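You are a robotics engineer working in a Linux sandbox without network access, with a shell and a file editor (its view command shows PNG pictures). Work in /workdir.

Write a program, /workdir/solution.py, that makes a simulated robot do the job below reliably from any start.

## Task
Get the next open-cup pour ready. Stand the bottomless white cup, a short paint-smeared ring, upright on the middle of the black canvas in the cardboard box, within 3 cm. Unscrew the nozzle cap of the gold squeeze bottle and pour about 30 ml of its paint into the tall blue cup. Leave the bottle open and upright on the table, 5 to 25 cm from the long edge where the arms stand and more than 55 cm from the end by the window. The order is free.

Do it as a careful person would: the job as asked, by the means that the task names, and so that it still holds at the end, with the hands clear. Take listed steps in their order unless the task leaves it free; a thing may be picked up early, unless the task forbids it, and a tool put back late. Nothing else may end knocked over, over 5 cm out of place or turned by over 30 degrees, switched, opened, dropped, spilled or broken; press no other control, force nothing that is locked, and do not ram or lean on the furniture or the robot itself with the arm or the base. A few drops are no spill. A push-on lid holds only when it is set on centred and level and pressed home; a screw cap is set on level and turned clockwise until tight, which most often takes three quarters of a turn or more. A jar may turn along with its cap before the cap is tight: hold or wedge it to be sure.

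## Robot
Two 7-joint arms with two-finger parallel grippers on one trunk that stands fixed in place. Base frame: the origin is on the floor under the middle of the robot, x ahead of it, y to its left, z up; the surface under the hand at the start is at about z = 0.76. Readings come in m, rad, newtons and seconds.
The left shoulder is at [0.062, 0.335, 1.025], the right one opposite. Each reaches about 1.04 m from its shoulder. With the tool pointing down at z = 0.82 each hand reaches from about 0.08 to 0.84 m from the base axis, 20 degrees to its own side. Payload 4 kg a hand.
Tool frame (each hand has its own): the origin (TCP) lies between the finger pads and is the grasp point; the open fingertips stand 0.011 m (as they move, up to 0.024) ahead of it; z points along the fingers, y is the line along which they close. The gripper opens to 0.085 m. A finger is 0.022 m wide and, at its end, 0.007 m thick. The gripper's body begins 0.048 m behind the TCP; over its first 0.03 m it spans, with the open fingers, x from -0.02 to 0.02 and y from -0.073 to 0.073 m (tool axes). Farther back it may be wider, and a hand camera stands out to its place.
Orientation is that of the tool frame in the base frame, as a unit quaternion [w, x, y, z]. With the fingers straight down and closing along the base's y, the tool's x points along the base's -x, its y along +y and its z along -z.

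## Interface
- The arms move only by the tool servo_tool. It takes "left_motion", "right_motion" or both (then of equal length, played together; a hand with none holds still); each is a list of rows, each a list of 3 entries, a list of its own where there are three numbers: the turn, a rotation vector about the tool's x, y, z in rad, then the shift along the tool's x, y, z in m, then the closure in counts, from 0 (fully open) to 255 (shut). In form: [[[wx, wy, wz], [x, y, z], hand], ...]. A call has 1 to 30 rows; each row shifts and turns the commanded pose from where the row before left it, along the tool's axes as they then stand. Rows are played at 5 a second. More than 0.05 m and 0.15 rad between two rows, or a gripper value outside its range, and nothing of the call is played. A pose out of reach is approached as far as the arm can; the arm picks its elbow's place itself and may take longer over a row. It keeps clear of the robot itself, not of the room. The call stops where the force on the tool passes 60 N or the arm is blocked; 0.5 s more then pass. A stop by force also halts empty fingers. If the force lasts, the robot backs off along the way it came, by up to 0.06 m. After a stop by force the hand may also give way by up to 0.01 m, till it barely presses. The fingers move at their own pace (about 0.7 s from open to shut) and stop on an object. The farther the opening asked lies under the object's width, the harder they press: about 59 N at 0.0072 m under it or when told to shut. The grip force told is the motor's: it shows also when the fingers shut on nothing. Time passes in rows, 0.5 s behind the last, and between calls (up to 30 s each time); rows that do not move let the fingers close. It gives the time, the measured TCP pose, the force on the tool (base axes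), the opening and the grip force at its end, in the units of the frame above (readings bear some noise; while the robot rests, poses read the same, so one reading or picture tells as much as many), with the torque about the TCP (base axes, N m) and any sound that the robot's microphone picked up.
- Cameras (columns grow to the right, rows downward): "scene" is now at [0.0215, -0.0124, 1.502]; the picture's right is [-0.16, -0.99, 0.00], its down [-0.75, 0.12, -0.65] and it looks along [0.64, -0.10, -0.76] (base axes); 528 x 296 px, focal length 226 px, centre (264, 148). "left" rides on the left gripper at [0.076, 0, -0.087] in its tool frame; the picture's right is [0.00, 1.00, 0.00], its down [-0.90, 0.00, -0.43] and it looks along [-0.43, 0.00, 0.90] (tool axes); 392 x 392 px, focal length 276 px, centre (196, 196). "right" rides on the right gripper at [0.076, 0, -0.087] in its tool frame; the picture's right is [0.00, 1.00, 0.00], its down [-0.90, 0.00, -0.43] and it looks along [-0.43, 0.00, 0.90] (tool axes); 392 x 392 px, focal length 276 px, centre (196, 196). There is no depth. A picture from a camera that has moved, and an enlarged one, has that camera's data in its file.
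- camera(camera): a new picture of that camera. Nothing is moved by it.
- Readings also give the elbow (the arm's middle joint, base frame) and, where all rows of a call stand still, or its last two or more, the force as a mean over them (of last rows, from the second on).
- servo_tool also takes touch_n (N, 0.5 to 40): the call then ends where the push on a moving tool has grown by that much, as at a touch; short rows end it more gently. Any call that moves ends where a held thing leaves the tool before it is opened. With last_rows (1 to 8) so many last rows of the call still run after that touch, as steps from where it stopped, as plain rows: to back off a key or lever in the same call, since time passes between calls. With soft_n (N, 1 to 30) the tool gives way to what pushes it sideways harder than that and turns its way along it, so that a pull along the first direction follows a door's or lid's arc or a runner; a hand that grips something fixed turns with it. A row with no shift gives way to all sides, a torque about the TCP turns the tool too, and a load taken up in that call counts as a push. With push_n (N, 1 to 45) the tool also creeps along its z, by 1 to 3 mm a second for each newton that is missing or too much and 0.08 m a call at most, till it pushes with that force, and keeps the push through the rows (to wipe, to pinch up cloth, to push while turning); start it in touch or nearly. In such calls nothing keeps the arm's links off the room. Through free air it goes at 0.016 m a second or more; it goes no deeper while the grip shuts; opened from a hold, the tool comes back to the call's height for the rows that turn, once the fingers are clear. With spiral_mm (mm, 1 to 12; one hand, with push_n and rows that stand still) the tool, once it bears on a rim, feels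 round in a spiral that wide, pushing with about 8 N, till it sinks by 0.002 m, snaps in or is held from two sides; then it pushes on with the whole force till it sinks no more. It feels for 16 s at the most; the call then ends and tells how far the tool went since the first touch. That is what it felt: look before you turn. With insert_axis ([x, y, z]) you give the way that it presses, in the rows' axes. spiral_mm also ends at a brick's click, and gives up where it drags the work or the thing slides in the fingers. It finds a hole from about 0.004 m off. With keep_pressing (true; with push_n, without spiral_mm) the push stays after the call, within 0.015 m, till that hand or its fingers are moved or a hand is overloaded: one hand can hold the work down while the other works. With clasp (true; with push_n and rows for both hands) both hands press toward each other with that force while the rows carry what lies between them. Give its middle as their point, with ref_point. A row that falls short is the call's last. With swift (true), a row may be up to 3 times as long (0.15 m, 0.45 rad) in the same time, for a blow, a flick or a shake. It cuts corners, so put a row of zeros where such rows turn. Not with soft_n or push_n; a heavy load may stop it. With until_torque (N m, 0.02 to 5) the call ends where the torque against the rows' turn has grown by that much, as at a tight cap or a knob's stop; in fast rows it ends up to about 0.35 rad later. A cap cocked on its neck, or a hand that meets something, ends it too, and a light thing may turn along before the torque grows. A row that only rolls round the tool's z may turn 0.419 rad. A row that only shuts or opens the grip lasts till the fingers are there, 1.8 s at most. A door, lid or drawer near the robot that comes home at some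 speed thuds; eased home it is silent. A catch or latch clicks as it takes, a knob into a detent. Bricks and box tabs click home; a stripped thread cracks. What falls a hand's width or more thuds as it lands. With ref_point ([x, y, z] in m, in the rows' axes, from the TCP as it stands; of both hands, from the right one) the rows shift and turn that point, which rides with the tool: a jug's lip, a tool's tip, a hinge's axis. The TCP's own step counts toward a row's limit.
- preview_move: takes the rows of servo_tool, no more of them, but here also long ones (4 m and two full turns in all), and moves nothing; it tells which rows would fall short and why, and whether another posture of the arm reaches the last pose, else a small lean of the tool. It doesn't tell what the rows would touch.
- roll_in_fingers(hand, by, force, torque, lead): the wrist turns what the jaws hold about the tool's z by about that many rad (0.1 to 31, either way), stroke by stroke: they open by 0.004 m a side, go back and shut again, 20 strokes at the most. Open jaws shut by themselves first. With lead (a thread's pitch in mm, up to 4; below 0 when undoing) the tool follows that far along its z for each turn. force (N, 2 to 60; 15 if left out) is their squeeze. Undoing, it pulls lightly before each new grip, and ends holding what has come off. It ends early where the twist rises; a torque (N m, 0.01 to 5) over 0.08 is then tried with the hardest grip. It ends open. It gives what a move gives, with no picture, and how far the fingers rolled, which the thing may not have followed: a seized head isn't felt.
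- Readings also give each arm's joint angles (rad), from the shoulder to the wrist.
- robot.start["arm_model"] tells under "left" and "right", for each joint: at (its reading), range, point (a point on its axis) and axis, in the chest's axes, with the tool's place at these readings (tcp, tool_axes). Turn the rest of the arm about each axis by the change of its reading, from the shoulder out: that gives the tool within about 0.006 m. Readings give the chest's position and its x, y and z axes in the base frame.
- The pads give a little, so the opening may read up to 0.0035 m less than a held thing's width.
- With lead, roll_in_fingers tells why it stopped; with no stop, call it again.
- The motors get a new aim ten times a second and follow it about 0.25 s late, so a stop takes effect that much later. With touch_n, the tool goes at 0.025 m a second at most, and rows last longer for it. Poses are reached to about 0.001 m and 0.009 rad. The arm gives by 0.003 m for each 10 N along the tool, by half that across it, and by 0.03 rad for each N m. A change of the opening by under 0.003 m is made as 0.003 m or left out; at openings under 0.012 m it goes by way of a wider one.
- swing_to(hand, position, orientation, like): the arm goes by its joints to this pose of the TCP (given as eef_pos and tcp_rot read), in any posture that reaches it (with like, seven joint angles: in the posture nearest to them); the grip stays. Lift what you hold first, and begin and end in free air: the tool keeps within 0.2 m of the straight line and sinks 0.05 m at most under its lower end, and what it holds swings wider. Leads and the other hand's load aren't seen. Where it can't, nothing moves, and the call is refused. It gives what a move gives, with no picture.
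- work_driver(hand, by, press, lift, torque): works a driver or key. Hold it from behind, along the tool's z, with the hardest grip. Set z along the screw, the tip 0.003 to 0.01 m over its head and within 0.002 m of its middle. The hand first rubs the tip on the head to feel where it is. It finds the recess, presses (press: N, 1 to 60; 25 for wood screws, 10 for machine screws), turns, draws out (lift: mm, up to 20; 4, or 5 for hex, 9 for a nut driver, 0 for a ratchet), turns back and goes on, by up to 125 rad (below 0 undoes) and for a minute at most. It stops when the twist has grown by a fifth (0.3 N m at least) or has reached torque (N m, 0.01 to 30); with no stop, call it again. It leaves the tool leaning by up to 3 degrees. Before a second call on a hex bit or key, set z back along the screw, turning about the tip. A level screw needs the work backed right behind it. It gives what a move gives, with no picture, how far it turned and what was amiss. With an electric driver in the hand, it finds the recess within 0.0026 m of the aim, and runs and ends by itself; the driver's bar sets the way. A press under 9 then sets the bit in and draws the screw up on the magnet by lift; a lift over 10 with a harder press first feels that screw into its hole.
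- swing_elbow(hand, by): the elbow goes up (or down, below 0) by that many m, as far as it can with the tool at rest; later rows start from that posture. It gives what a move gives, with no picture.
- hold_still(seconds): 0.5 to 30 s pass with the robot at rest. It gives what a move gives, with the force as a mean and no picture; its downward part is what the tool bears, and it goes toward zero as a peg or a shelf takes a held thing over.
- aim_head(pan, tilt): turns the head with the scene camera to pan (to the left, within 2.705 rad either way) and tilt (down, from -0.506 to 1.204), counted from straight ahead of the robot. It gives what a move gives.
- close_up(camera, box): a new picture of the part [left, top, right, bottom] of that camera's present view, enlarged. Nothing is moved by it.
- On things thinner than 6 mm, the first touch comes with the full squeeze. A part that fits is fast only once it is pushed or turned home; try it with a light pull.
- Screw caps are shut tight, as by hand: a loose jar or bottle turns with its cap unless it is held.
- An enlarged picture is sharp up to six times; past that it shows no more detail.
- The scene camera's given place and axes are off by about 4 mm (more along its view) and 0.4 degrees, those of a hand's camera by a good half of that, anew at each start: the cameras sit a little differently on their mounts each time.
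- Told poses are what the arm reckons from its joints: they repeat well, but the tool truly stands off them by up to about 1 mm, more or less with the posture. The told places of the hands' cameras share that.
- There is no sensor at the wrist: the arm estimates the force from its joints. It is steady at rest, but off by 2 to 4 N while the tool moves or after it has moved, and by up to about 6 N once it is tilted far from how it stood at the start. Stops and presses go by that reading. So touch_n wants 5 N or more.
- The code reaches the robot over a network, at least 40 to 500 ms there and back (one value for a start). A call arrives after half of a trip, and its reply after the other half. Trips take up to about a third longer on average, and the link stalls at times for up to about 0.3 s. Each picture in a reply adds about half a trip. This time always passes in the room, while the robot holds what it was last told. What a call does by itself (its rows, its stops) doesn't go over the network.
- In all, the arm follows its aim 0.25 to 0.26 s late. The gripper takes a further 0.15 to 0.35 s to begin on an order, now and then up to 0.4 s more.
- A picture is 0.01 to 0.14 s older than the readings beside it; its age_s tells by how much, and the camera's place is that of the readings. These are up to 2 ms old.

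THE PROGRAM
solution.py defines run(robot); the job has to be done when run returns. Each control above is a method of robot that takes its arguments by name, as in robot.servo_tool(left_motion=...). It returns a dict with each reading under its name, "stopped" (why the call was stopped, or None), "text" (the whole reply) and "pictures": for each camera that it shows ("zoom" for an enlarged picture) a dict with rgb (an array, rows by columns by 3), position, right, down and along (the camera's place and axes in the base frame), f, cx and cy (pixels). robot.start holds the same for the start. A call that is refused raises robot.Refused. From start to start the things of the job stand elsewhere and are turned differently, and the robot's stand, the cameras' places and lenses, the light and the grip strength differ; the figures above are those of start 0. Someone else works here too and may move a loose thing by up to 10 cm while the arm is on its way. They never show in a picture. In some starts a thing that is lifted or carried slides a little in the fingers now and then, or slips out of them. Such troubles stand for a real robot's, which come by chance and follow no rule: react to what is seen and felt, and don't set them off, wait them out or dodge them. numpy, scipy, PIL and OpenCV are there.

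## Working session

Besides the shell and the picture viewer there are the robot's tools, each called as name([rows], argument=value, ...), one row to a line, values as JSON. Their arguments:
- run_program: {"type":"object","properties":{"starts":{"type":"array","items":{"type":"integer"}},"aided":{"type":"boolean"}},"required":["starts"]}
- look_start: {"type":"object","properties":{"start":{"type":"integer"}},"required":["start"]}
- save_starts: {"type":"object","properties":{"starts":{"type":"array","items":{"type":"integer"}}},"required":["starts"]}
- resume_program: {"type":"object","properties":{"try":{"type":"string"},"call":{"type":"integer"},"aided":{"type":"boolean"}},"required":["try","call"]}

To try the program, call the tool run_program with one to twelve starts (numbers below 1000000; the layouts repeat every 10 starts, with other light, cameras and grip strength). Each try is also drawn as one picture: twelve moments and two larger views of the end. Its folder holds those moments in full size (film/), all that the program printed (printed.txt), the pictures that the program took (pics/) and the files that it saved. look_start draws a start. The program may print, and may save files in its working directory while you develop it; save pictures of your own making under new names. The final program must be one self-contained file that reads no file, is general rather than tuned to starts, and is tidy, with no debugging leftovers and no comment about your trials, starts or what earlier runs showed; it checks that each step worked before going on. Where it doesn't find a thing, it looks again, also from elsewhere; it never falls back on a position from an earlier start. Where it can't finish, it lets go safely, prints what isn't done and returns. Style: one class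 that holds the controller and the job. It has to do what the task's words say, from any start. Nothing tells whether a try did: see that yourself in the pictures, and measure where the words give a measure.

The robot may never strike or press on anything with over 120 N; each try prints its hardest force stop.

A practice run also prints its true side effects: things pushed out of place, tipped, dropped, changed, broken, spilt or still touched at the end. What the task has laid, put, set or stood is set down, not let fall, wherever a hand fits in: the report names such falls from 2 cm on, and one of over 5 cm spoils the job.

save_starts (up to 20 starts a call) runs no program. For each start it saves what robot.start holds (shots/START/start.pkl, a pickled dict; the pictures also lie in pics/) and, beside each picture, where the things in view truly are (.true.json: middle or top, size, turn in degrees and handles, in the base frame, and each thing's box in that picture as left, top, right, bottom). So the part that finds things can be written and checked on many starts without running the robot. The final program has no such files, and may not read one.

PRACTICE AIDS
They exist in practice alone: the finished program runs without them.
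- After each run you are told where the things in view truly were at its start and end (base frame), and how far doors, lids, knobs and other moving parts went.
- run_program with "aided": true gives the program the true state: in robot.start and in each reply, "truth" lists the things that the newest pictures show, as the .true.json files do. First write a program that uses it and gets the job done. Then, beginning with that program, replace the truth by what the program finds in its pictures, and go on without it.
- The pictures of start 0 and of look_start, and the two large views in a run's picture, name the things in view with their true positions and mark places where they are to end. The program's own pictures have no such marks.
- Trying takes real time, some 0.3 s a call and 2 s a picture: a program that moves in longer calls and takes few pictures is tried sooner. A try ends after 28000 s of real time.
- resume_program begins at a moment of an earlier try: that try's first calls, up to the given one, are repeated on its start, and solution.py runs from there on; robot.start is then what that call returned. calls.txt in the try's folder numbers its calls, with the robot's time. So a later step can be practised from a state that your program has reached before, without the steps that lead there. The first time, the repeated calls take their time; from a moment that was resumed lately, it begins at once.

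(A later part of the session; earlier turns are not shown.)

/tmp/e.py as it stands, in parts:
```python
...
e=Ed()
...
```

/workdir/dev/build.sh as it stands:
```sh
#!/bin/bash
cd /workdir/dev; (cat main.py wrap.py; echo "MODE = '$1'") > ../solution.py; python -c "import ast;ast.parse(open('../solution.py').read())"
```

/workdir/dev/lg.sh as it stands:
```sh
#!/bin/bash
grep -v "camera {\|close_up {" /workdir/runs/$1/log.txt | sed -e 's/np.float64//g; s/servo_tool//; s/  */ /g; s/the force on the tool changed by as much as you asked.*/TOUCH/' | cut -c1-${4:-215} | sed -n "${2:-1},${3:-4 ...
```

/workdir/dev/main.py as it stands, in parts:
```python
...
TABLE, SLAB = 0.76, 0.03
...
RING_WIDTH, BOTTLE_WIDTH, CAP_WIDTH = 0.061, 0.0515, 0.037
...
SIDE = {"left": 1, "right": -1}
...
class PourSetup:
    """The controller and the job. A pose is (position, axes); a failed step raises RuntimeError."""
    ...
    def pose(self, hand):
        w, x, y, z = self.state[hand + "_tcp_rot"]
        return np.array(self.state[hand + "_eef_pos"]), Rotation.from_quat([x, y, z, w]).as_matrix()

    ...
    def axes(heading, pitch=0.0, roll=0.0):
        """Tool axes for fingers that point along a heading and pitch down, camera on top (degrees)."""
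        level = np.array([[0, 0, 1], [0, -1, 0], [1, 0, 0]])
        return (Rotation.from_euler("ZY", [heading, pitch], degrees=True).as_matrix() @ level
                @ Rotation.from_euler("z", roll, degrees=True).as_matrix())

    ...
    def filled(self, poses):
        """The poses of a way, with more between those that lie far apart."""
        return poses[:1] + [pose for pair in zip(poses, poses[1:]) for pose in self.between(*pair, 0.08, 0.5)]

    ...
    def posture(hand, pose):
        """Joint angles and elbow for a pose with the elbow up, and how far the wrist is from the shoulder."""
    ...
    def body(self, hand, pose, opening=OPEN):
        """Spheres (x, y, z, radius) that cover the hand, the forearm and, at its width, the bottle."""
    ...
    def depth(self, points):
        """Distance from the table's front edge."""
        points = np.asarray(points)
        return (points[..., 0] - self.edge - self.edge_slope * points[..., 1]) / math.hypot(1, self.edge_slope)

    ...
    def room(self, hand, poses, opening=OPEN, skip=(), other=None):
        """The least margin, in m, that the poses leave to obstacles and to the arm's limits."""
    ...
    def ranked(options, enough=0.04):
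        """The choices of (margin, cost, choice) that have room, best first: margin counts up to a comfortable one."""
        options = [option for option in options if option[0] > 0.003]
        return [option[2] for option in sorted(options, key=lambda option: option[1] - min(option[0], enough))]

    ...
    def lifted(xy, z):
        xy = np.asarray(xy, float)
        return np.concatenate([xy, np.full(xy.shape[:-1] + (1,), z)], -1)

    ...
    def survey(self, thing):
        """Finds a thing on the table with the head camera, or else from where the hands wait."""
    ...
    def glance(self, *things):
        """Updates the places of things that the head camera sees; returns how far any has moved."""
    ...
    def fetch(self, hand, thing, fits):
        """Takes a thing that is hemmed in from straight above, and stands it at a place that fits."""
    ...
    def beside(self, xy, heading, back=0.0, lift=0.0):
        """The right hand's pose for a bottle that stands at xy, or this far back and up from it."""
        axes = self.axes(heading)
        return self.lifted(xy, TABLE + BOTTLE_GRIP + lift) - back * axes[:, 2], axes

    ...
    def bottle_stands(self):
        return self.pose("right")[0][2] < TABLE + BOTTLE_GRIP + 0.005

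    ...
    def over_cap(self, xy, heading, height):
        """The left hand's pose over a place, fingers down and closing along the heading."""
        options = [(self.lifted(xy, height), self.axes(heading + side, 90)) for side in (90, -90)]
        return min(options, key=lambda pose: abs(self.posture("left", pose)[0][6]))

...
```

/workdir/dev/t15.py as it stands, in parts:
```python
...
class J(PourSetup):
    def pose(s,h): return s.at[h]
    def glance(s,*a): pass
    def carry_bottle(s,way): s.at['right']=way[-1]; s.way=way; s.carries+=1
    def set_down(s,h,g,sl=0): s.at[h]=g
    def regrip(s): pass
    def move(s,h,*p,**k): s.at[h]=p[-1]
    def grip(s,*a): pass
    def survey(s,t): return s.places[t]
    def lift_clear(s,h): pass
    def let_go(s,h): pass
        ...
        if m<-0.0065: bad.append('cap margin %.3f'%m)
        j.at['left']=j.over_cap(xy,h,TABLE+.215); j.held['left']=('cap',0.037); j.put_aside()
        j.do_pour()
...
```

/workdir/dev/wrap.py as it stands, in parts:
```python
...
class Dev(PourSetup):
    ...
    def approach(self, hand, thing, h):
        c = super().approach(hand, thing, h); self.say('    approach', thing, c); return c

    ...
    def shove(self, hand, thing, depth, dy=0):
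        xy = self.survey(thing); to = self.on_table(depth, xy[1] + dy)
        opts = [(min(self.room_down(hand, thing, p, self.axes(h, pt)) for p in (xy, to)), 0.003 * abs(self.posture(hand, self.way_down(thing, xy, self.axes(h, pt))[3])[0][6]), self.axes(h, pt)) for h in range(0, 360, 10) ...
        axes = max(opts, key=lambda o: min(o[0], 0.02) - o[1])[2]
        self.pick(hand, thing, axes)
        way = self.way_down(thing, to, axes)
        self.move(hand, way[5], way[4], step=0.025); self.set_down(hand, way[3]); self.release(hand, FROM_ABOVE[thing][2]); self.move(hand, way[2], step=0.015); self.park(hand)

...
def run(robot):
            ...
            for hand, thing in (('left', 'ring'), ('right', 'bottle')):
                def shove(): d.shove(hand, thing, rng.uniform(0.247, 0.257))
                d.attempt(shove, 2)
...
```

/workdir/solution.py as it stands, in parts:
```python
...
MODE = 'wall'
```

```bash
cd /workdir/dev; ./lg.sh 023_start217 1 400 250 | sed 's/ el / /' | sed -n '8,75p'
```

```text
 spot bottle [0.507 0.0008] [0.8] err [ 4.0408 -0.2154] true [0.503 0.001 0.839]
 spot ring [0.3145 0.227 ] [0.96] err [ 3.5153 -1.0065] true [0.311 0.228 0.779]
 spot ring [0.3132 0.2274] [0.98] err [ 2.1555 -0.6044] true [0.311 0.228 0.779]
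 spot ring [0.3145 0.227 ] [0.96] err [ 3.5422 -0.9866] true [0.311 0.228 0.779]
 spot ring [0.3132 0.2274] [0.98] err [ 2.1696 -0.6189] true [0.311 0.228 0.779]
 pick left ring z [-0.3104 0.1792 -0.9336] x [ 0.8085 -0.4668 -0.3584] room 0.01030713932921337
13 50.4 pick>pick>swing swing_to left [0.3526, 0.2049, 1.0998] q [ 0.41 0.28 -0.03 1.42 0.04 1.8 0.09] 1.4291 F [-0.5, 1.7, -0.2] op 0.0851 0.0 
14 51.4 pick>pick>grip left [0.3527, 0.2051, 1.0999] q [ 0.41 0.28 -0.03 1.42 0.04 1.8 0.09] 1.429 F [-0.4, 1.7, -0.1] op 0.0851 0.0 
15 53.5 pick>pick>move left [0.3518, 0.2039, 0.8988] q [ 0.42 0.48 -0.01 1.82 0.04 1.21 0.07] 1.3969 F [-1.1, 0.8, 0.4] op 0.0851 0.0 
 spot ring [0.3122 0.2309] [0.97] err [1.2263 2.8912] true [0.311 0.228 0.779]
17 55.2 pick>pick>move left [0.3358, 0.217, 0.8513] q [ 0.42 0.53 -0.01 1.94 0.04 1.03 0.07] 1.387 F [-0.2, 0.3, 0.6] op 0.0851 0.1 
 spot ring [0.3125 0.2306] [0.98] err [1.4763 2.6301] true [0.311 0.228 0.779]
19 56.8 pick>reach_for>move left [0.3374, 0.2169, 0.8529] q [ 0.42 0.53 -0. 1.94 0.05 1.04 0.06] 1.3881 F [-0.4, 0.8, -0.6] op 0.0851 0.1 
20 60.5 pick>pick>reach_for left [0.3138, 0.2295, 0.7864] q [ 0.41 0.64 -0.01 2.07 0.06 0.79 0.06] 1.3622 F [-0.2, 0.1, 1.6] op 0.0851 0.0 
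 MOVED bottomless plastic cup [0.311, 0.228, 0.779] -> [0.311, 0.231, 0.78] tilt 0
21 62.9 reach_for>take>grip left [0.3136, 0.2293, 0.7869] q [ 0.41 0.64 -0. 2.07 0.06 0.79 0.06] 1.362 F [-0.3, -0.1, 1.6] op 0.0528 26.0 
22 63.9 reach_for>take>grip left [0.3137, 0.2293, 0.7869] q [ 0.41 0.64 -0. 2.07 0.06 0.79 0.06] 1.362 F [-0.2, 0.0, 1.6] op 0.0528 25.8 
23 65.6 pick>pick>move left [0.3141, 0.2292, 0.8262] q [ 0.41 0.56 -0.01 2.04 0.06 0.92 0.06] 1.383 F [-1.6, 1.0, -0.4] op 0.0521 22.6 REL -0 -0 9 
24 68.3 pick>pick>move left [0.3502, 0.2082, 1.1196] q [ 0.41 0.26 -0.03 1.38 0.04 1.86 0.09] 1.4309 F [-1.2, 0.5, -0.4] op 0.0521 22.9 REL -1 0 8 
25 70.4 shove>shove>move left [0.4906, 0.2055, 1.1214] q [0.36 0.61 0.08 0.83 0.04 2.05 0.25] 1.369 F [-1.7, 0.9, -1.5] op 0.0521 23.1 REL 0 0 9 
 MOVED wet black canvas [0.918, 0.047, 0.827] -> [0.928, 0.045, 0.827] tilt 0
26 73.8 shove>shove>move left [0.5356, 0.2199, 0.8731] q [0.33 0.76 0.08 1.34 0.04 1.29 0.18] 1.329 F [-0.4, -0.7, 2.3] op 0.0524 23.3 REL 0 0 9 stopped in row 12 (left hand): the force on the tool passed its limit at 60 N (the readings are from a
TROUBLE the left hand did not get where it should (stopped in row 12 (left hand): the force on the tool passed its limit at 60 N (the readings are from after the stop); the commanded pose is now the measured one)
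 spot ring None [0.38] err None true [0.533 0.222 0.865]
31 77.8 shove>survey>aim_head aim_head {'pan': 0.4, 'tilt': 0.92}
 spot ring None [0.42] err None true [0.533 0.222 0.865]
33 80.5 shove>survey>aim_head aim_head {'pan': -0.4, 'tilt': 0.92}
 spot ring None [0.37] err None true [0.533 0.222 0.865]
35 82.8 shove>survey>aim_head aim_head {'pan': 0.0, 'tilt': 0.92}
 spot ring None [-0.0] err None true [0.533 0.222 0.865]
 spot ring None [0.2] err None true [0.533 0.222 0.865]
TROUBLE the ring was not found
 spot bottle [0.5101 0.0005] [0.72, 0.0, 0.3, 0.0] err [ 7.0954 -0.4958] true [0.503 0.001 0.839]
 spot bottle [0.507 0.0008] [0.8] err [ 3.9573 -0.1562] true [0.503 0.001 0.839]
 pick right bottle z [ 0.3584 -0. -0.9336] x [-0.9336 0. -0.3584] room 0.03863774504066479
43 99.4 pick>pick>swing swing_to right [0.4617, 0.0009, 1.0998] q [ 0.84 0.31 -0.01 1.38 0.3 1.22 2.22] 1.426 F [1.7, 1.2, 1.0] op 0.0851 0.0 REL -0 -0 9 
44 100.9 pick>pick>grip right [0.4618, 0.0007, 1.0998] q [ 0.84 0.31 -0.01 1.38 0.3 1.22 2.22] 1.426 F [1.8, 1.0, 0.9] op 0.0604 0.0 REL -1 -0 9 
45 102.1 pick>pick>move right [0.461, 0.0013, 1.0412] q [ 0.83 0.34 -0.02 1.52 0.32 1.06 2.17] 1.4208 F [1.3, 1.1, 2.1] op 0.0604 0.0 REL -0 -0 9 
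 spot bottle [0.5027 0.0022] [0.74] err [-0.2727 1.1544] true [0.503 0.001 0.839]
47 103.9 pick>pick>move right [0.4759, 0.0016, 0.9933] q [0.84 0.4 0.02 1.6 0.33 0.91 2.14] 1.413 F [0.4, 1.9, 1.5] op 0.0604 0.0 REL -0 -0 9 
 spot bottle [0.5021 0.002 ] [0.75] err [-0.8978 1.0453] true [0.503 0.001 0.839]
49 105.7 pick>reach_for>move right [0.4739, 0.0017, 0.9935] q [0.84 0.4 0.02 1.59 0.32 0.93 2.15] 1.4119 F [0.0, 1.1, 1.8] op 0.0604 0.0 REL -0 -0 9 
50 109.3 pick>pick>reach_for right [0.4996, 0.0029, 0.9284] q [0.81 0.51 0.03 1.66 0.36 0.74 2.12] 1.3919 F [1.1, 1.6, 2.4] op 0.0604 0.0 REL -0 -0 9 
51 111.0 reach_for>take>grip right [0.4997, 0.0028, 0.929] q [0.81 0.51 0.03 1.66 0.36 0.74 2.12] 1.393 F [1.4, 1.4, 3.1] op 0.0365 57.9 REL -0 -0 9 
52 112.1 reach_for>take>grip right [0.4996, 0.0028, 0.929] q [0.81 0.51 0.03 1.66 0.36 0.74 2.12] 1.393 F [1.5, 1.5, 3.0] op 0.0365 57.8 REL -0 -0 9 
 MOVED gold paint bottle [0.503, 0.002, 0.839] -> [0.503, 0.001, 0.879] tilt 1
 MOVED gold paint bottle nozzle cap [0.503, 0.003, 0.929] -> [0.504, 0.003, 0.969] tilt 1
53 113.9 pick>pick>move right [0.5002, 0.0028, 0.9691] q [0.79 0.47 0. 1.58 0.34 0.87 2.16] 1.4012 F [0.7, 1.4, 0.9] op 0.0365 57.9 REL -0 -0 9 
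 MOVED gold paint bottle [0.503, 0.001, 0.879] -> [0.46, 0.0, 1.029] tilt 1
 MOVED gold paint bottle nozzle cap [0.504, 0.003, 0.969] -> [0.461, 0.002, 1.119] tilt 1
54 115.7 pick>pick>move right [0.457, 0.001, 1.1193] q [ 0.84 0.3 -0.02 1.33 0.29 1.28 2.23] 1.427 F [0.3, 2.5, 0.7] op 0.0365 57.4 REL -1 -0 9 
 MOVED gold paint bottle [0.46, 0.0, 1.029] -> [0.526, 0.0, 0.878] tilt 1
 MOVED gold paint bottle nozzle cap [0.461, 0.002, 1.119] -> [0.526, 0.002, 0.968] tilt 1
55 118.2 shove>shove>move right [0.5229, 0.0016, 0.968] q [0.76 0.5 0.02 1.52 0.31 0.87 2.22] 1.3939 F [0.2, 2.4, 1.1] op 0.0365 57.6 REL -0 -0 9 
 MOVED gold paint bottle [0.526, 0.0, 0.878] -> [0.525, 0.0, 0.839] tilt 1
 MOVED gold paint bottle nozzle cap [0.526, 0.002, 0.968] -> [0.525, 0.001, 0.929] tilt 1
56 121.5 shove>shove>set_down right [0.5222, 0.001, 0.9291] q [0.77 0.54 0.02 1.59 0.34 0.77 2.18] 1.3849 F [1.2, 1.4, 2.7] op 0.0365 57.7 REL -0 -0 9 stopped in row 12 (right hand): the force on the tool changed by as much as was asked; the comma
 MOVED gold paint bottle nozzle cap [0.525, 0.001, 0.929] -> [0.524, -0.002, 0.928] tilt 0
57 123.3 shove>release>grip right [0.5222, 0.001, 0.9291] q [0.77 0.54 0.02 1.59 0.34 0.77 2.18] 1.3848 F [1.2, 1.5, 2.6] op 0.06 0.0 REL -1 -0 9 
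58 125.1 shove>shove>move right [0.4961, 0.0002, 0.9933] q [ 0.78 0.43 -0.01 1.55 0.33 0.92 2.19] 1.408 F [1.2, 0.7, 1.2] op 0.06 0.1 REL 0 -1 9 
59 126.9 park>lift_clear>move right [0.4961, 0.0004, 1.1211] q [ 0.75 0.36 -0.06 1.23 0.29 1.29 2.3 ] 1.4178 F [0.9, 2.0, 1.1] op 0.06 0.0 REL 0 -1 9 
60 139.7 shove>park>swing swing_to right [0.4199, -0.48, 1.1497] q [-1.11 0.69 -0.1 1.57 2.09 -2.05 -0.78] 1.3488 F [2.1, 2.1, 0.8] op 0.06 0.0 REL 0 -1 9 
SHOVED
 table True 0.28 -0.0 [-0.91 0.54] 0.31300000000000017
 spot cup [0.331 0.3354] [0.95] err [ 0.9834 -0.6483] true [0.33 0.336 0.815]
 spot cup [0.3305 0.3356] [0.95] err [ 0.5051 -0.4254] true [0.33 0.336 0.815]
 spot bottle [ 0.5307 -0.0025] [0.68, 0.14, 0.3, 0.17] err [ 6.7295 -0.5485] true [ 0.524 -0.002 0.839]
 spot bottle [ 0.5283 -0.002 ] [0.72] err [4.2682 0.0342] true [ 0.524 -0.002 0.839]
```

```bash
cd /workdir/dev; ./lg.sh 023_start216 1 400 250 | grep -m1 -B22 TROUBLE; echo; ./lg.sh 023_start215 1 400 250 | grep -B5 TROUBLE | head -32
```

```text
 approach bottle (array([ 0.3613, -0.162 ]), 80)
114 277.3 open_bottle>hold_bottle>grip right [0.4199, -0.4794, 1.1497] q [-1.09 0.69 -0.07 1.57 2.08 -2.06 -0.77] el 1.3499 F [0.7, -1.3, 2.5] op 0.0752 0.0 
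115 279.9 open_bottle>hold_bottle>move right [0.343, -0.2707, 1.0346] q [-1.08 0.76 -0.36 2.22 2.25 -1.5 -0.3 ] el 1.3318 F [1.2, -2.2, 2.9] op 0.0752 0.0 
116 281.9 open_bottle>hold_bottle>move right [0.3424, -0.2708, 0.8344] q [-1.03 1.32 -0.25 2.06 2.33 -1.23 0. ] el 1.129 F [0.4, -2.5, 1.4] op 0.0752 0.1 
 spot bottle [ 0.3681 -0.1568] [0.94] err [-0.9072 2.2222] true [ 0.369 -0.159 0.839]
118 283.7 open_bottle>hold_bottle>move right [0.3569, -0.216, 0.836] q [-0.94 1.36 -0.33 2.14 2.19 -1.11 0.07] el 1.1151 F [0.7, -2.2, 2.0] op 0.0752 0.2 
 spot bottle [ 0.3684 -0.1568] [0.86] err [-0.6259 2.1617] true [ 0.369 -0.159 0.839]
120 286.1 hold_bottle>take_bottle>move right [0.3692, -0.1563, 0.8342] q [-0.87 1.43 -0.45 2.19 2.03 -0.96 0.17] el 1.0861 F [0.2, -2.7, 1.0] op 0.0752 0.0 
121 287.7 take_bottle>take>grip right [0.3693, -0.1568, 0.8343] q [-0.87 1.43 -0.44 2.2 2.03 -0.96 0.17] el 1.0861 F [0.5, -3.1, 1.6] op 0.0513 45.6 
122 288.7 take_bottle>take>grip right [0.3693, -0.1568, 0.8343] q [-0.87 1.43 -0.44 2.2 2.03 -0.96 0.17] el 1.0861 F [0.6, -3.1, 1.6] op 0.0513 45.7 
 seat [0.2337 1. 0. 0.0015 0.1487] True
124 300.7 open_bottle>unscrew>swing swing_to left [0.3601, 0.15, 1.0795] q [ 0.52 0.1 -0.02 1.65 0. 1.4 -0.36] el 1.4441 F [-0.3, 2.1, 0.7] op 0.0847 0.0 
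125 303.6 open_bottle>unscrew>move left [0.3694, -0.157, 0.9798] q [ 0.94 0.7 -0.12 1.06 0.08 1.39 -0.88] el 1.3469 F [0.2, -0.4, 1.5] op 0.0851 0.1 
126 305.0 open_bottle>unscrew>grip left [0.3695, -0.1566, 0.9801] q [ 0.94 0.7 -0.12 1.07 0.08 1.38 -0.88] el 1.3481 F [0.2, -0.2, 1.6] op 0.0601 0.0 
127 307.8 open_bottle>unscrew left [0.3693, -0.1567, 0.9286] q [ 0.94 0.73 -0.12 1.17 0.09 1.24 -0.88] el 1.338 F [-1.1, 2.2, 3.3] op 0.0601 0.2 
128 309.9 open_bottle>unscrew>grip left [0.369, -0.1572, 0.9296] q [ 0.94 0.73 -0.12 1.18 0.08 1.24 -0.88] el 1.3398 F [-1.2, -1.3, 2.7] op 0.0367 16.5 
129 310.9 open_bottle>unscrew>grip left [0.369, -0.1572, 0.9296] q [ 0.94 0.73 -0.12 1.18 0.08 1.24 -0.88] el 1.3398 F [-1.2, -1.3, 2.7] op 0.0367 16.8 
 MOVED gold paint bottle nozzle cap [0.369, -0.157, 0.929] -> [0.369, -0.158, 0.937] tilt 0
130 337.3 open_bottle>unscrew roll_in_fingers left [0.3688, -0.1578, 0.9385] q [ 1.22 0.74 0.44 1.17 -0.3 1.29 -2.89] el 1.335 F [-1.3, 1.1, 0.4] op 0.0367 55.8 it has come off its thread and is still held an, tilt: [0.0, 0.918]|fingers rolled: -5.41
 MOVED gold paint bottle nozzle cap [0.369, -0.158, 0.937] -> [0.369, -0.158, 0.974] tilt 0
131 338.8 open_bottle>unscrew>move left [0.3685, -0.1574, 0.9751] q [ 1.22 0.71 0.45 1.1 -0.29 1.39 -2.9 ] el 1.3431 F [0.6, 0.4, 0.6] op 0.0367 55.7 
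 spot cup [0.2604 0.1946] [0.95] err [-0.569 0.5894] true [0.261 0.194 0.815]
TROUBLE there is no room to put the cap down

16 44.2 pick>pick>grip left [0.2637, 0.2654, 1.0999] q [ 0.56 -0.39 0.02 2. 0.16 1.36 2.4 ] el 1.4139 F [-0.2, -1.7, 1.1] op 0.0852 0.1 
17 47.3 pick>pick>move left [0.2622, 0.2656, 0.9037] q [-0.22 -0.14 -0.62 2.53 0.08 0.54 2.5 ] el 1.4411 F [-0.4, 0.7, 0.4] op 0.0852 0.1 
 spot ring [0.2892 0.2689] [1.02] err [ 1.2461 -0.1279] true [0.288 0.269 0.779]
19 48.8 pick>pick>move left [0.2634, 0.2652, 0.9009] q [-0.51 -0.16 -0.86 2.53 -0.02 0.52 2.63] el 1.44 F [-0.6, -0.6, -0.1] op 0.0852 0.1 
20 49.5 pick>pick>move left [0.2636, 0.2647, 0.8992] q [-0.6 -0.16 -0.94 2.53 -0.02 0.51 2.63] el 1.4398 F [-1.0, -0.7, 0.6] op 0.0852 0.0 
TROUBLE the left hand did not get where it should (it fell short)
--
29 79.7 pick>pick>grip left [0.2632, 0.2649, 1.1001] q [ 0.55 -0.39 0.01 2. 0.16 1.36 2.41] el 1.415 F [1.1, 0.4, 0.5] op 0.0852 0.2 
30 82.8 pick>pick>move left [0.2634, 0.2644, 0.9034] q [-0.24 -0.13 -0.65 2.53 0.08 0.54 2.49] el 1.4409 F [-0.4, 0.4, -0.2] op 0.0852 0.0 
 spot ring [0.2891 0.2692] [1.02] err [1.117 0.2385] true [0.288 0.269 0.779]
32 83.7 pick>pick>move left [0.2644, 0.2645, 0.9027] q [-0.37 -0.14 -0.75 2.53 0.04 0.53 2.55] el 1.441 F [-0.5, 0.6, -0.5] op 0.0852 0.0 
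33 84.4 pick>pick>move left [0.2643, 0.2646, 0.9009] q [-0.43 -0.14 -0.8 2.53 0.03 0.52 2.57] el 1.4409 F [0.1, 0.4, -0.6] op 0.0852 0.1 
TROUBLE the left hand did not get where it should (it fell short)
--
 MOVED gold paint bottle nozzle cap [0.482, -0.497, 0.928] -> [0.484, -0.499, 0.929] tilt 0
107 211.2 take_bottle>take>grip right [0.484, -0.4987, 0.8345] q [-1.3 1.37 -0.21 2.22 1.43 -1.41 0.46] el 1.111 F [-1.2, 2.6, 0.9] op 0.0504 65.3 
108 212.0 take_bottle>take>grip right [0.484, -0.4987, 0.8345] q [-1.3 1.37 -0.21 2.22 1.43 -1.41 0.46] el 1.111 F [-1.3, 2.7, 0.9] op 0.0504 64.2 
 seat [ 0.1934 1. -0.002 0.0015 0.127 ] True
 spot cup [ 0.3589 -0.1102] [0.93] err [-0.0585 -0.2215] true [ 0.359 -0.11 0.815]
TROUBLE there is no way to a place for the bottle
 seat [ 0.1931 1. -0.002 0.0015 0.1267] True
 spot cup [ 0.3589 -0.1101] [0.93] err [-0.142 -0.0616] true [ 0.359 -0.11 0.815]
TROUBLE there is no way to a place for the bottle
 seat [ 0.1932 1. -0.002 0.0015 0.1259] True
 spot cup [ 0.3588 -0.1102] [0.93] err [-0.2338 -0.2115] true [ 0.359 -0.11 0.815]
TROUBLE there is no way to a place for the bottle
 seat [ 0.1939 1. -0.002 0.0015 0.1264] True
 spot cup [ 0.359 -0.1102] [0.93] err [-0.0136 -0.1997] true [ 0.359 -0.11 0.815]
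TROUBLE there is no way to a place for the bottle
 seat [ 0.1948 1. -0.002 0.0015 0.1271] True
 spot cup [ 0.359 -0.1103] [0.93] err [-0.0152 -0.2851] true [ 0.359 -0.11 0.815]
TROUBLE there is no way to a place for the bottle
```

View /workdir/runs/023_start217/film.png

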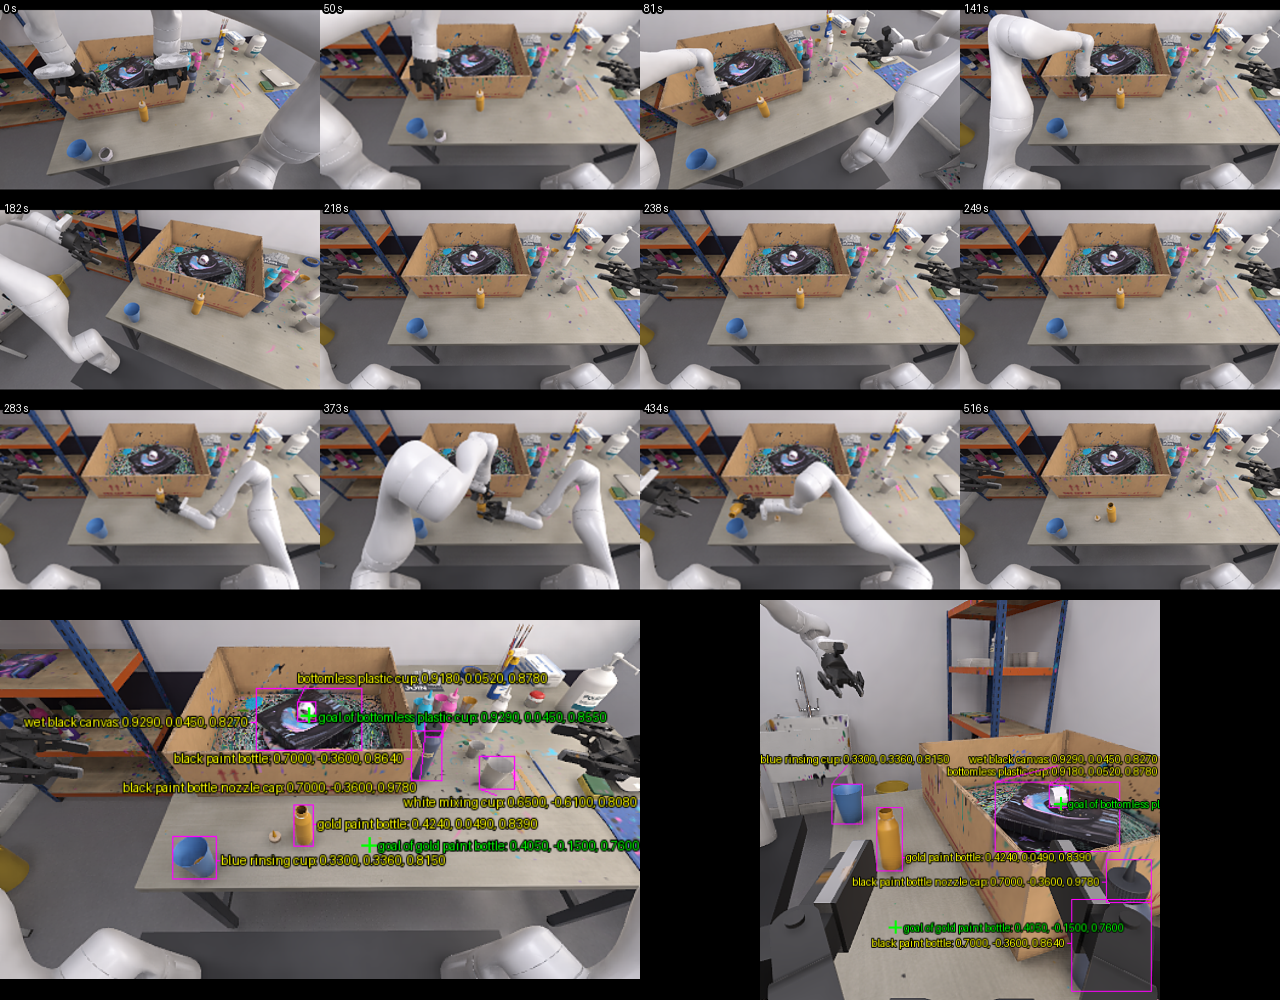

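```bash
cd /workdir/dev; ./e <<'E'
e.rep('''        other = self.body(idle, self.pose(idle), BOTTLE_WIDTH)
        options = []
''','''        other = self.body(idle, self.pose(idle), BOTTLE_WIDTH)
        twist = self.state[hand + "_joint angles"][6]
        unwind = SIDE[hand] * (twist - np.clip(twist, -2.0, 2.0))
        options = []
''')
e.rep('''            turned = Rotation.from_euler("z", bearings[0] - bearings[1]).as_matrix() @ axes  # the wrist stays as it is
''','''            turned = Rotation.from_euler("z", bearings[0] - bearings[1] + unwind).as_matrix() @ axes
''')
e.rep('''            options += [(self.room("right", self.filled(way), BOTTLE_WIDTH), 0.05 * lift + 2e-5 * turning, way)
                        for turning, way in ways]
''','''            for turning, way in ways:
                poses = self.filled([self.beside(start, first, 0, 0.03), *way] if lift > 0.03 else way)
                options.append((self.room("right", poses[1:], BOTTLE_WIDTH), 0.05 * lift + 2e-5 * turning, way))
''')
E
sed -n '/def way_with_bottle/,/def bottle_stands/p' main.py
python - <<'P'
s=open('/workdir/dev/t15.py').read()
s=s.replace("    def glance(s,*a): pass\n","""    def glance(s,*a): pass
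    @property
    def state(s): return {h+'_joint angles':s.posture(h,s.at[h])[0] for h in SIDE}
    @state.setter
    def state(s,v): pass
    def release(s,h,o):
        s.notes.append('%s %.2f %.2f j7 %.1f m%.3f'%(s.held[h][0],s.depth(s.at[h][0]),s.at[h][0][1],s.posture(h,s.at[h])[0][6],s.room(h,[s.at[h]],o))); PourSetup.release(s,h,o)
""")
s=s.replace("j.at['left']=j.over_cap(xy,h,TABLE+.215);","j.at['left']=(j.lifted(xy,TABLE+.215),j.axes(n*77.7,90));")
open('/workdir/dev/t15.py','w').write(s)
P
(timeout 500 python t15.py 0 200 > /tmp/a.txt & timeout 500 python t15.py 200 400 > /tmp/b.txt; wait); cat /tmp/a.txt /tmp/b.txt | wc -l; grep -h "FAIL\|restand" /tmp/a.txt /tmp/b.txt; grep -hc fetch /tmp/a.txt /tmp/b.txt;  grep -h fetch /tmp/a.txt | cut -c1-220 | head; grep -ho "cap 0[^']*" /tmp/a.txt /tmp/b.txt | sort -k6 | sed -n '1,8p;200,203p'
```

```text
    def way_with_bottle(self, xy, heading, height=0.0):
        """A free way for the upright bottle to at least this height over a place: low if it can be, or None."""
        start, first = self.pose("right")[0][:2], self.heading()
        options = []
        for lift in {max(0.03, height), max(0.14, height)}:
            ends = self.beside(start, first, 0, lift), self.beside(xy, heading, 0, lift)
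            ways = [(0, list(ends))]
            for via in range(45, 140, 15):
                turning = abs(via - first) + abs(via - heading) - abs(heading - first)
                turned = self.beside(start, via, 0, lift), self.beside(xy, via, 0, lift)
                ways.append((turning + 20, [ends[0], *turned, ends[1]]))
            for turning, way in ways:
                poses = self.filled([self.beside(start, first, 0, 0.03), *way] if lift > 0.03 else way)
                options.append((self.room("right", poses[1:], BOTTLE_WIDTH), 0.05 * lift + 2e-5 * turning, way))
        return next(iter(self.ranked(options, 0.025)), None)

    def bottle_stands(self):
400
9 FAIL ['there is no room to take the ring'] ['cap 0.09 0.24 j7 -0.6 m0.068'] 0.28 0.42 {'ring': (0.207, 0.097), 'cup': (0.12, 0.067), 'bottle': (0.062, -0.517)}
60 ok [] ['fetch ring', 'ring 0.12 -0.06 j7 -1.3 m0.060', 'cap 0.12 -0.06 j7 -0.9 m0.066', 'restand'] 0.23 0.52 {'ring': (0.238, 0.185), 'cup': (0.097, 0.173), 'bottle': (0.054, -0.196)}
320 ok [] ['cap 0.12 0.06 j7 -1.5 m0.067', 'restand'] 0.23 0.42 {'ring': (0.077, 0.355), 'cup': (0.185, -0.1), 'bottle': (0.062, -0.085)}
12
9
21 ok [] ['fetch bottle', 'bottle 0.15 -0.21 j7 1.5 m0.087', 'cap 0.15 -0.06 j7 1.9 m0.081'] 0.23 0.42 {'ring': (0.161, 0.263), 'cup': (0.052, 0.147), 'bottle': (0.247, -0.22)}
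28 ok [] ['fetch bottle', 'bottle 0.12 0.06 j7 -0.0 m0.074', 'cap 0.12 0.24 j7 -0.9 m0.066'] 0.28 0.42 {'ring': (0.217, 0.283), 'cup': (0.041, -0.172), 'bottle': (0.113, -0.021)}
60 ok [] ['fetch ring', 'ring 0.12 -0.06 j7 -1.3 m0.060', 'cap 0.12 -0.06 j7 -0.9 m0.066', 'restand'] 0.23 0.52 {'ring': (0.238, 0.185), 'cup': (0.097, 0.173), 'bottle': (0.054, -0.196)}
123 ok [] ['fetch bottle', 'bottle 0.15 -0.30 j7 1.1 m0.062', 'cap 0.18 -0.03 j7 2.0 m0.051'] 0.23 0.42 {'ring': (0.051, 0.082), 'cup': (0.111, -0.189), 'bottle': (0.204, 0.006)}
128 ok [] ['fetch bottle', 'bottle 0.09 -0.30 j7 0.0 m0.074', 'cap 0.15 0.33 j7 1.9 m0.079'] 0.33 0.47 {'ring': (0.134, 0.182), 'cup': (0.114, -0.156), 'bottle': (0.161, 0.005)}
129 ok [] ['fetch bottle', 'bottle 0.15 -0.03 j7 1.7 m0.108', 'cap 0.09 0.36 j7 0.2 m0.060'] 0.28 0.47 {'ring': (0.087, 0.377), 'cup': (0.209, 0.227), 'bottle': (0.256, -0.033)}
131 ok [] ['fetch bottle', 'bottle 0.12 -0.30 j7 0.4 m0.062', 'cap 0.12 0.00 j7 -2.0 m0.080'] 0.28 0.47 {'ring': (0.16, 0.224), 'cup': (0.064, -0.155), 'bottle': (0.175, -0.082)}
135 ok [] ['fetch bottle', 'bottle 0.09 -0.21 j7 0.0 m0.085', 'cap 0.12 0.06 j7 -1.9 m0.078'] 0.28 0.47 {'ring': (0.096, 0.378), 'cup': (0.173, -0.097), 'bottle': (0.085, -0.002)}
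147 ok [] ['fetch ring', 'ring 0.12 0.00 j7 0.3 m0.060', 'cap 0.15 -0.03 j7 0.7 m0.073'] 0.23 0.42 {'ring': (0.152, 0.086), 'cup': (0.051, 0.119), 'bottle': (0.074, -0.517)}
148 ok [] ['fetch bottle', 'bottle 0.15 0.00 j7 1.7 m0.065', 'cap 0.12 0.30 j7 -0.4 m0.045'] 0.23 0.47 {'ring': (0.084, 0.257), 'cup': (0.161, 0.136), 'bottle': (0.24, 0.047)}
cap 0.09 0.21 j7 1.9 m0.020
cap 0.18 0.03 j7 2.0 m0.032
cap 0.09 0.06 j7 2.0 m0.037
cap 0.09 0.06 j7 -0.9 m0.040
cap 0.09 0.18 j7 2.0 m0.041
cap 0.18 0.15 j7 -2.0 m0.041
cap 0.09 0.30 j7 2.0 m0.042
cap 0.12 0.30 j7 -0.4 m0.045
cap 0.12 0.30 j7 0.8 m0.071
cap 0.12 0.33 j7 -0.9 m0.071
cap 0.15 0.00 j7 0.8 m0.071
cap 0.15 0.15 j7 1.1 m0.071
```

```bash
cd /workdir/dev; ./e <<'E'
e.rep('''            for turning, way in ways:
                poses = self.filled([self.beside(start, first, 0, 0.03), *way] if lift > 0.03 else way)
                options.append((self.room("right", poses[1:], BOTTLE_WIDTH), 0.05 * lift + 2e-5 * turning, way))
''','''            given = int(lift == 0.03 and self.bottle_stands())  # it has to leave from there, however tight it is
            options += [(self.room("right", self.filled(way)[given:], BOTTLE_WIDTH), 0.05 * lift + 2e-5 * turning, way)
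                        for turning, way in ways]
''')
E
python - <<'P'
s=open('/workdir/dev/wrap.py').read()
s=s.replace("        axes = max(opts, key=lambda o: min(o[0], 0.02) - o[1])[2]\n","        if not self.ranked(opts): print('no shove', thing); return\n        axes = self.ranked(opts, 0.02)[0]\n")
s=s.replace("rng.uniform(0.247, 0.257)","rng.uniform(0.232, 0.247)")
s=s.replace("        c = super().approach(hand, thing, h);","""        if MODE == 'wall' and thing not in self.forced:
            self.forced.append(thing); self.survey(thing); self.glance('cup', 'bottle'); self.fetch(hand, thing, h)
        c = super().approach(hand, thing, h);""").replace("    n = 0\n","    n = 0\n    forced = []\n")
open('/workdir/dev/wrap.py','w').write(s)
P
./build.sh wall
```

```text
(no output)
```

run_program(starts=[225,226,224,227,221,223,229], aided=true)

```text
start 225: the program ran to its end; ended at 440 s after 258 calls; force stops 0; side effects: none; picture: runs/024_start225/film.png
truly, at the start (base frame, m): bottomless plastic cup middle [0.288, 0.269, 0.779], turned -170.0 degrees; wet black canvas middle [0.868, -0.053, 0.827], turned -48.0 degrees; gold paint bottle middle [0.413, -0.493, 0.839], turned 146.0 degrees; blue rinsing cup middle [0.359, -0.11, 0.815], turned -48.0 degrees; table front edge top [0.355, -0.25, 0.76], turned -90.0 degrees; gold paint bottle nozzle cap middle [0.413, -0.493, 0.928], turned 146.0 degrees
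truly, at the end (base frame, m): bottomless plastic cup middle [0.866, -0.05, 0.868], turned -103.0 degrees; wet black canvas middle [0.867, -0.053, 0.827], turned -48.0 degrees; gold paint bottle middle [0.316, 0.252, 0.839], turned -95.0 degrees; blue rinsing cup middle [0.359, -0.11, 0.815], turned -48.0 degrees; table front edge top [0.355, -0.25, 0.76], turned -90.0 degrees; gold paint bottle nozzle cap middle [0.316, 0.252, 0.928], turned -95.0 degrees; black paint bottle nozzle cap middle [0.692, -0.55, 0.978], turned -105.0 degrees; black paint bottle middle [0.692, -0.55, 0.864], turned -105.0 degrees
truly, parts that move: paint spinner turns from 0 (shut) to 360 (open) degrees: -0 at the start, -0.4 to -0 on the way, -0.3 at the end
no shove ring
shoved
open_bottle: the right hand did not get where it should (it fell short)
open_bottle: the right hand did not get where it should (it fell short)
open_bottle: the right hand did not get where it should (it fell short)
open_bottle: the right hand did not get where it should (it fell short)
open_bottle: the right hand did not get where it should (it fell short)
open_bottle: the right hand did not get where it should (it fell short)
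leave_bottle: the right hand did not get where it should (it fell short)
leave_bottle: the right hand did not get where it should (it fell short)
leave_bottle: the right hand did not get where it should (it fell short)
leave_bottle: the right hand did not get where it should (it fell short)
leave_bottle: the right hand did not get where it should (it fell short)
leave_bottle: the right hand did not get where it should (it fell short)
The blue cup holds about 0 ml.
Not done: opening the bottle; pouring; leaving the bottle in its place.

start 226: the program ran to its end; ended at 226 s after 154 calls; force stops 0; side effects: gold bottle tipped; gold bottle was dropped, not set down; picture: runs/024_start226/film.png
truly, at the start (base frame, m): bottomless plastic cup middle [0.449, 0.114, 0.779], turned -105.0 degrees; wet black canvas middle [0.868, 0.047, 0.827], turned -48.0 degrees; gold paint bottle middle [0.341, -0.166, 0.839], turned 20.0 degrees; blue rinsing cup middle [0.261, 0.194, 0.815], turned 112.0 degrees; table front edge top [0.355, -0.15, 0.76], turned -90.0 degrees; gold paint bottle nozzle cap middle [0.341, -0.166, 0.928], turned 20.0 degrees
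truly, at the end (base frame, m): bottomless plastic cup middle [0.463, 0.111, 0.779], turned -102.0 degrees; wet black canvas middle [0.868, 0.047, 0.827], turned -48.0 degrees; gold paint bottle middle [0.276, -0.26, 0.786], turned -21.0 degrees; blue rinsing cup middle [0.261, 0.194, 0.815], turned 112.0 degrees; table front edge top [0.355, -0.15, 0.76], turned -90.0 degrees; black paint bottle nozzle cap middle [0.65, -0.494, 0.978], turned -105.0 degrees; black paint bottle middle [0.65, -0.494, 0.864], turned -105.0 degrees; white mixing cup middle [0.6, -0.61, 0.808], turned -90.0 degrees; gold paint bottle nozzle cap middle [0.244, -0.344, 0.786], turned -21.0 degrees
truly, parts that move: paint spinner turns from 0 (shut) to 360 (open) degrees: -0 at the start, -0 to -0 on the way, -0 at the end
shove: the bottle slipped out of the fingers
shove: the bottle slipped out of the fingers
shoved
get_ready: the bottle was not found
get_ready: the bottle was not found
get_ready: the bottle was not found
get_ready: the bottle was not found
get_ready: the bottle was not found
get_ready: the bottle was not found
Not done: the whole job.

start 224: the program ran to its end; ended at 248 s after 182 calls; force stops 0; side effects: none; picture: runs/024_start224/film.png
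truly, at the start (base frame, m): bottomless plastic cup middle [0.554, 0.163, 0.779], turned -152.0 degrees; wet black canvas middle [0.968, -0.003, 0.827], turned -48.0 degrees; gold paint bottle middle [0.404, -0.318, 0.839], turned -131.0 degrees; blue rinsing cup middle [0.38, -0.013, 0.815], turned -179.0 degrees; table front edge top [0.455, -0.2, 0.76], turned -90.0 degrees; gold paint bottle nozzle cap middle [0.404, -0.318, 0.928], turned -131.0 degrees
truly, at the end (base frame, m): bottomless plastic cup middle [0.971, -0.001, 0.868], turned -70.0 degrees; wet black canvas middle [0.968, -0.003, 0.827], turned -47.0 degrees; gold paint bottle middle [0.577, -0.322, 0.839], turned -131.0 degrees; blue rinsing cup middle [0.38, -0.013, 0.815], turned -179.0 degrees; table front edge top [0.455, -0.2, 0.76], turned -90.0 degrees; gold paint bottle nozzle cap middle [0.577, -0.322, 0.928], turned -131.0 degrees; black paint bottle nozzle cap middle [0.75, -0.448, 0.978], turned -105.0 degrees; black paint bottle middle [0.75, -0.448, 0.864], turned -105.0 degrees
truly, parts that move: paint spinner turns from 0 (shut) to 360 (open) degrees: -0 at the start, -0 to 0.4 on the way, 0.2 at the end
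shoved
open_bottle: there is no room to take the bottle
open_bottle: there is no room to take the bottle
open_bottle: there is no room to take the bottle
open_bottle: there is no room to take the bottle
open_bottle: there is no room to take the bottle
open_bottle: there is no room to take the bottle
leave_bottle: there is no room to take the bottle
leave_bottle: there is no room to take the bottle
leave_bottle: there is no room to take the bottle
leave_bottle: there is no room to take the bottle
leave_bottle: there is no room to take the bottle
leave_bottle: there is no room to take the bottle
The blue cup holds about 0 ml.
Not done: opening the bottle; pouring; leaving the bottle in its place.

start 227: the program ran to its end; ended at 495 s after 247 calls; force stops 0; side effects: none; picture: runs/024_start227/film.png
truly, at the start (base frame, m): bottomless plastic cup middle [0.311, 0.228, 0.779], turned 114.0 degrees; wet black canvas middle [0.918, 0.047, 0.827], turned -48.0 degrees; gold paint bottle middle [0.503, 0.001, 0.839], turned 133.0 degrees; blue rinsing cup middle [0.33, 0.336, 0.815], turned 85.0 degrees; table front edge top [0.405, -0.15, 0.76], turned -90.0 degrees; gold paint bottle nozzle cap middle [0.503, 0.001, 0.928], turned 133.0 degrees
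truly, at the end (base frame, m): bottomless plastic cup middle [0.915, 0.05, 0.868], turned 80.0 degrees; wet black canvas middle [0.918, 0.047, 0.827], turned -46.0 degrees; gold paint bottle middle [0.426, 0.06, 0.839], turned 134.0 degrees; blue rinsing cup middle [0.33, 0.336, 0.815], turned 85.0 degrees; table front edge top [0.405, -0.15, 0.76], turned -90.0 degrees; black paint bottle nozzle cap middle [0.7, -0.36, 0.978], turned -105.0 degrees; black paint bottle middle [0.7, -0.36, 0.864], turned -105.0 degrees; white mixing cup middle [0.65, -0.61, 0.808], turned -90.0 degrees
truly, parts that move: paint spinner turns from 0 (shut) to 360 (open) degrees: -0 at the start, -0 to 1.4 on the way, 1.4 at the end
shoved
The blue cup holds about 30 ml.
The job is done.

start 221: the program ran to its end; ended at 486 s after 267 calls; force stops 0; side effects: none; picture: runs/024_start221/film.png
truly, at the start (base frame, m): bottomless plastic cup middle [0.442, 0.029, 0.779], turned 128.0 degrees; wet black canvas middle [0.918, -0.053, 0.827], turned -48.0 degrees; gold paint bottle middle [0.447, -0.452, 0.839], turned 21.0 degrees; blue rinsing cup middle [0.371, -0.135, 0.815], turned 165.0 degrees; table front edge top [0.405, -0.25, 0.76], turned -90.0 degrees; gold paint bottle nozzle cap middle [0.447, -0.452, 0.928], turned 21.0 degrees; cardboard splash box middle [0.897, -0.025, 0.871], turned -90.0 degrees; black paint bottle nozzle cap middle [0.7, -0.609, 0.978], turned -105.0 degrees
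truly, at the end (base frame, m): bottomless plastic cup middle [0.917, -0.055, 0.868], turned -172.0 degrees; wet black canvas middle [0.918, -0.053, 0.827], turned -47.0 degrees; gold paint bottle middle [0.426, -0.236, 0.839], turned 89.0 degrees; blue rinsing cup middle [0.371, -0.135, 0.815], turned 165.0 degrees; table front edge top [0.405, -0.25, 0.76], turned -90.0 degrees; black paint bottle nozzle cap middle [0.7, -0.609, 0.978], turned -105.0 degrees; black paint bottle middle [0.7, -0.609, 0.864], turned -105.0 degrees
truly, parts that move: paint spinner turns from 0 (shut) to 360 (open) degrees: -0 at the start, -0 to 0.7 on the way, 0.7 at the end
shoved
The blue cup holds about 29 ml.
The job is done.

start 223: the program ran to its end; ended at 488 s after 285 calls; force stops 0; side effects: none; picture: runs/024_start223/film.png
truly, at the start (base frame, m): bottomless plastic cup middle [0.384, 0.336, 0.779], turned 76.0 degrees; wet black canvas middle [0.918, 0.047, 0.827], turned -48.0 degrees; gold paint bottle middle [0.362, -0.232, 0.839], turned 98.0 degrees; blue rinsing cup middle [0.388, 0.067, 0.815], turned 172.0 degrees; table front edge top [0.405, -0.15, 0.76], turned -90.0 degrees; gold paint bottle nozzle cap middle [0.362, -0.232, 0.928], turned 98.0 degrees; black paint bottle nozzle cap middle [0.661, -0.45, 0.978], turned -105.0 degrees; black paint bottle middle [0.661, -0.45, 0.864], turned -105.0 degrees
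truly, at the end (base frame, m): bottomless plastic cup middle [0.914, 0.05, 0.868], turned 59.0 degrees; wet black canvas middle [0.917, 0.046, 0.827], turned -48.0 degrees; gold paint bottle middle [0.366, -0.048, 0.839], turned 86.0 degrees; blue rinsing cup middle [0.388, 0.067, 0.815], turned 172.0 degrees; table front edge top [0.405, -0.15, 0.76], turned -90.0 degrees; black paint bottle nozzle cap middle [0.661, -0.45, 0.978], turned -105.0 degrees; black paint bottle middle [0.661, -0.45, 0.864], turned -105.0 degrees; white mixing cup middle [0.65, -0.61, 0.808], turned -90.0 degrees; gold paint bottle nozzle cap middle [0.425, 0.23, 0.783], turned -14.0 degrees
truly, parts that move: paint spinner turns from 0 (shut) to 360 (open) degrees: -0 at the start, -0.7 to -0 on the way, -0.6 at the end
shoved
place_ring: the ring is no longer where it was
The blue cup holds about 30 ml.
The job is done.

start 229: the program ran to its end; ended at 460 s after 249 calls; force stops 0; side effects: none; picture: runs/024_start229/film.png
truly, at the start (base frame, m): bottomless plastic cup middle [0.463, 0.165, 0.779], turned 156.0 degrees; wet black canvas middle [0.868, 0.047, 0.827], turned -48.0 degrees; gold paint bottle middle [0.33, -0.369, 0.839], turned 70.0 degrees; blue rinsing cup middle [0.456, -0.128, 0.815], turned -1.0 degrees; table front edge top [0.355, -0.15, 0.76], turned -90.0 degrees; black paint bottle nozzle cap middle [0.562, -0.45, 0.978], turned -105.0 degrees; gold paint bottle nozzle cap middle [0.33, -0.369, 0.928], turned 70.0 degrees; black paint bottle middle [0.562, -0.45, 0.864], turned -105.0 degrees; white mixing cup middle [0.6, -0.61, 0.808], turned -90.0 degrees; turquoise paint bottle nozzle cap middle [0.802,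 -0.51, 0.928], turned -102.0 degrees; cardboard splash box middle [0.847, 0.075, 0.871], turned -90.0 degrees; pink paint bottle nozzle cap middle [0.814, -0.61, 0.928], turned -82.0 degrees; turquoise paint bottle middle [0.802, -0.51, 0.839], turned -102.0 degrees; paint spinner middle [0.85, 0.05, 0.795], turned to -0.0 degrees (shut 0.0, open 360.0)
truly, at the end (base frame, m): bottomless plastic cup middle [0.871, 0.048, 0.868], turned -94.0 degrees; wet black canvas middle [0.868, 0.047, 0.827], turned -47.0 degrees; gold paint bottle middle [0.345, -0.199, 0.839], turned 165.0 degrees; blue rinsing cup middle [0.456, -0.128, 0.815], turned -1.0 degrees; table front edge top [0.355, -0.15, 0.76], turned -90.0 degrees; black paint bottle nozzle cap middle [0.562, -0.45, 0.978], turned -105.0 degrees; black paint bottle middle [0.562, -0.45, 0.864], turned -105.0 degrees; white mixing cup middle [0.6, -0.61, 0.808], turned -90.0 degrees; turquoise paint bottle nozzle cap middle [0.802, -0.51, 0.928], turned -102.0 degrees
truly, parts that move: paint spinner turns from 0 (shut) to 360 (open) degrees: -0 at the start, -0 to 0.3 on the way, 0.2 at the end
shoved
The blue cup holds about 30 ml.
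The job is done.
```

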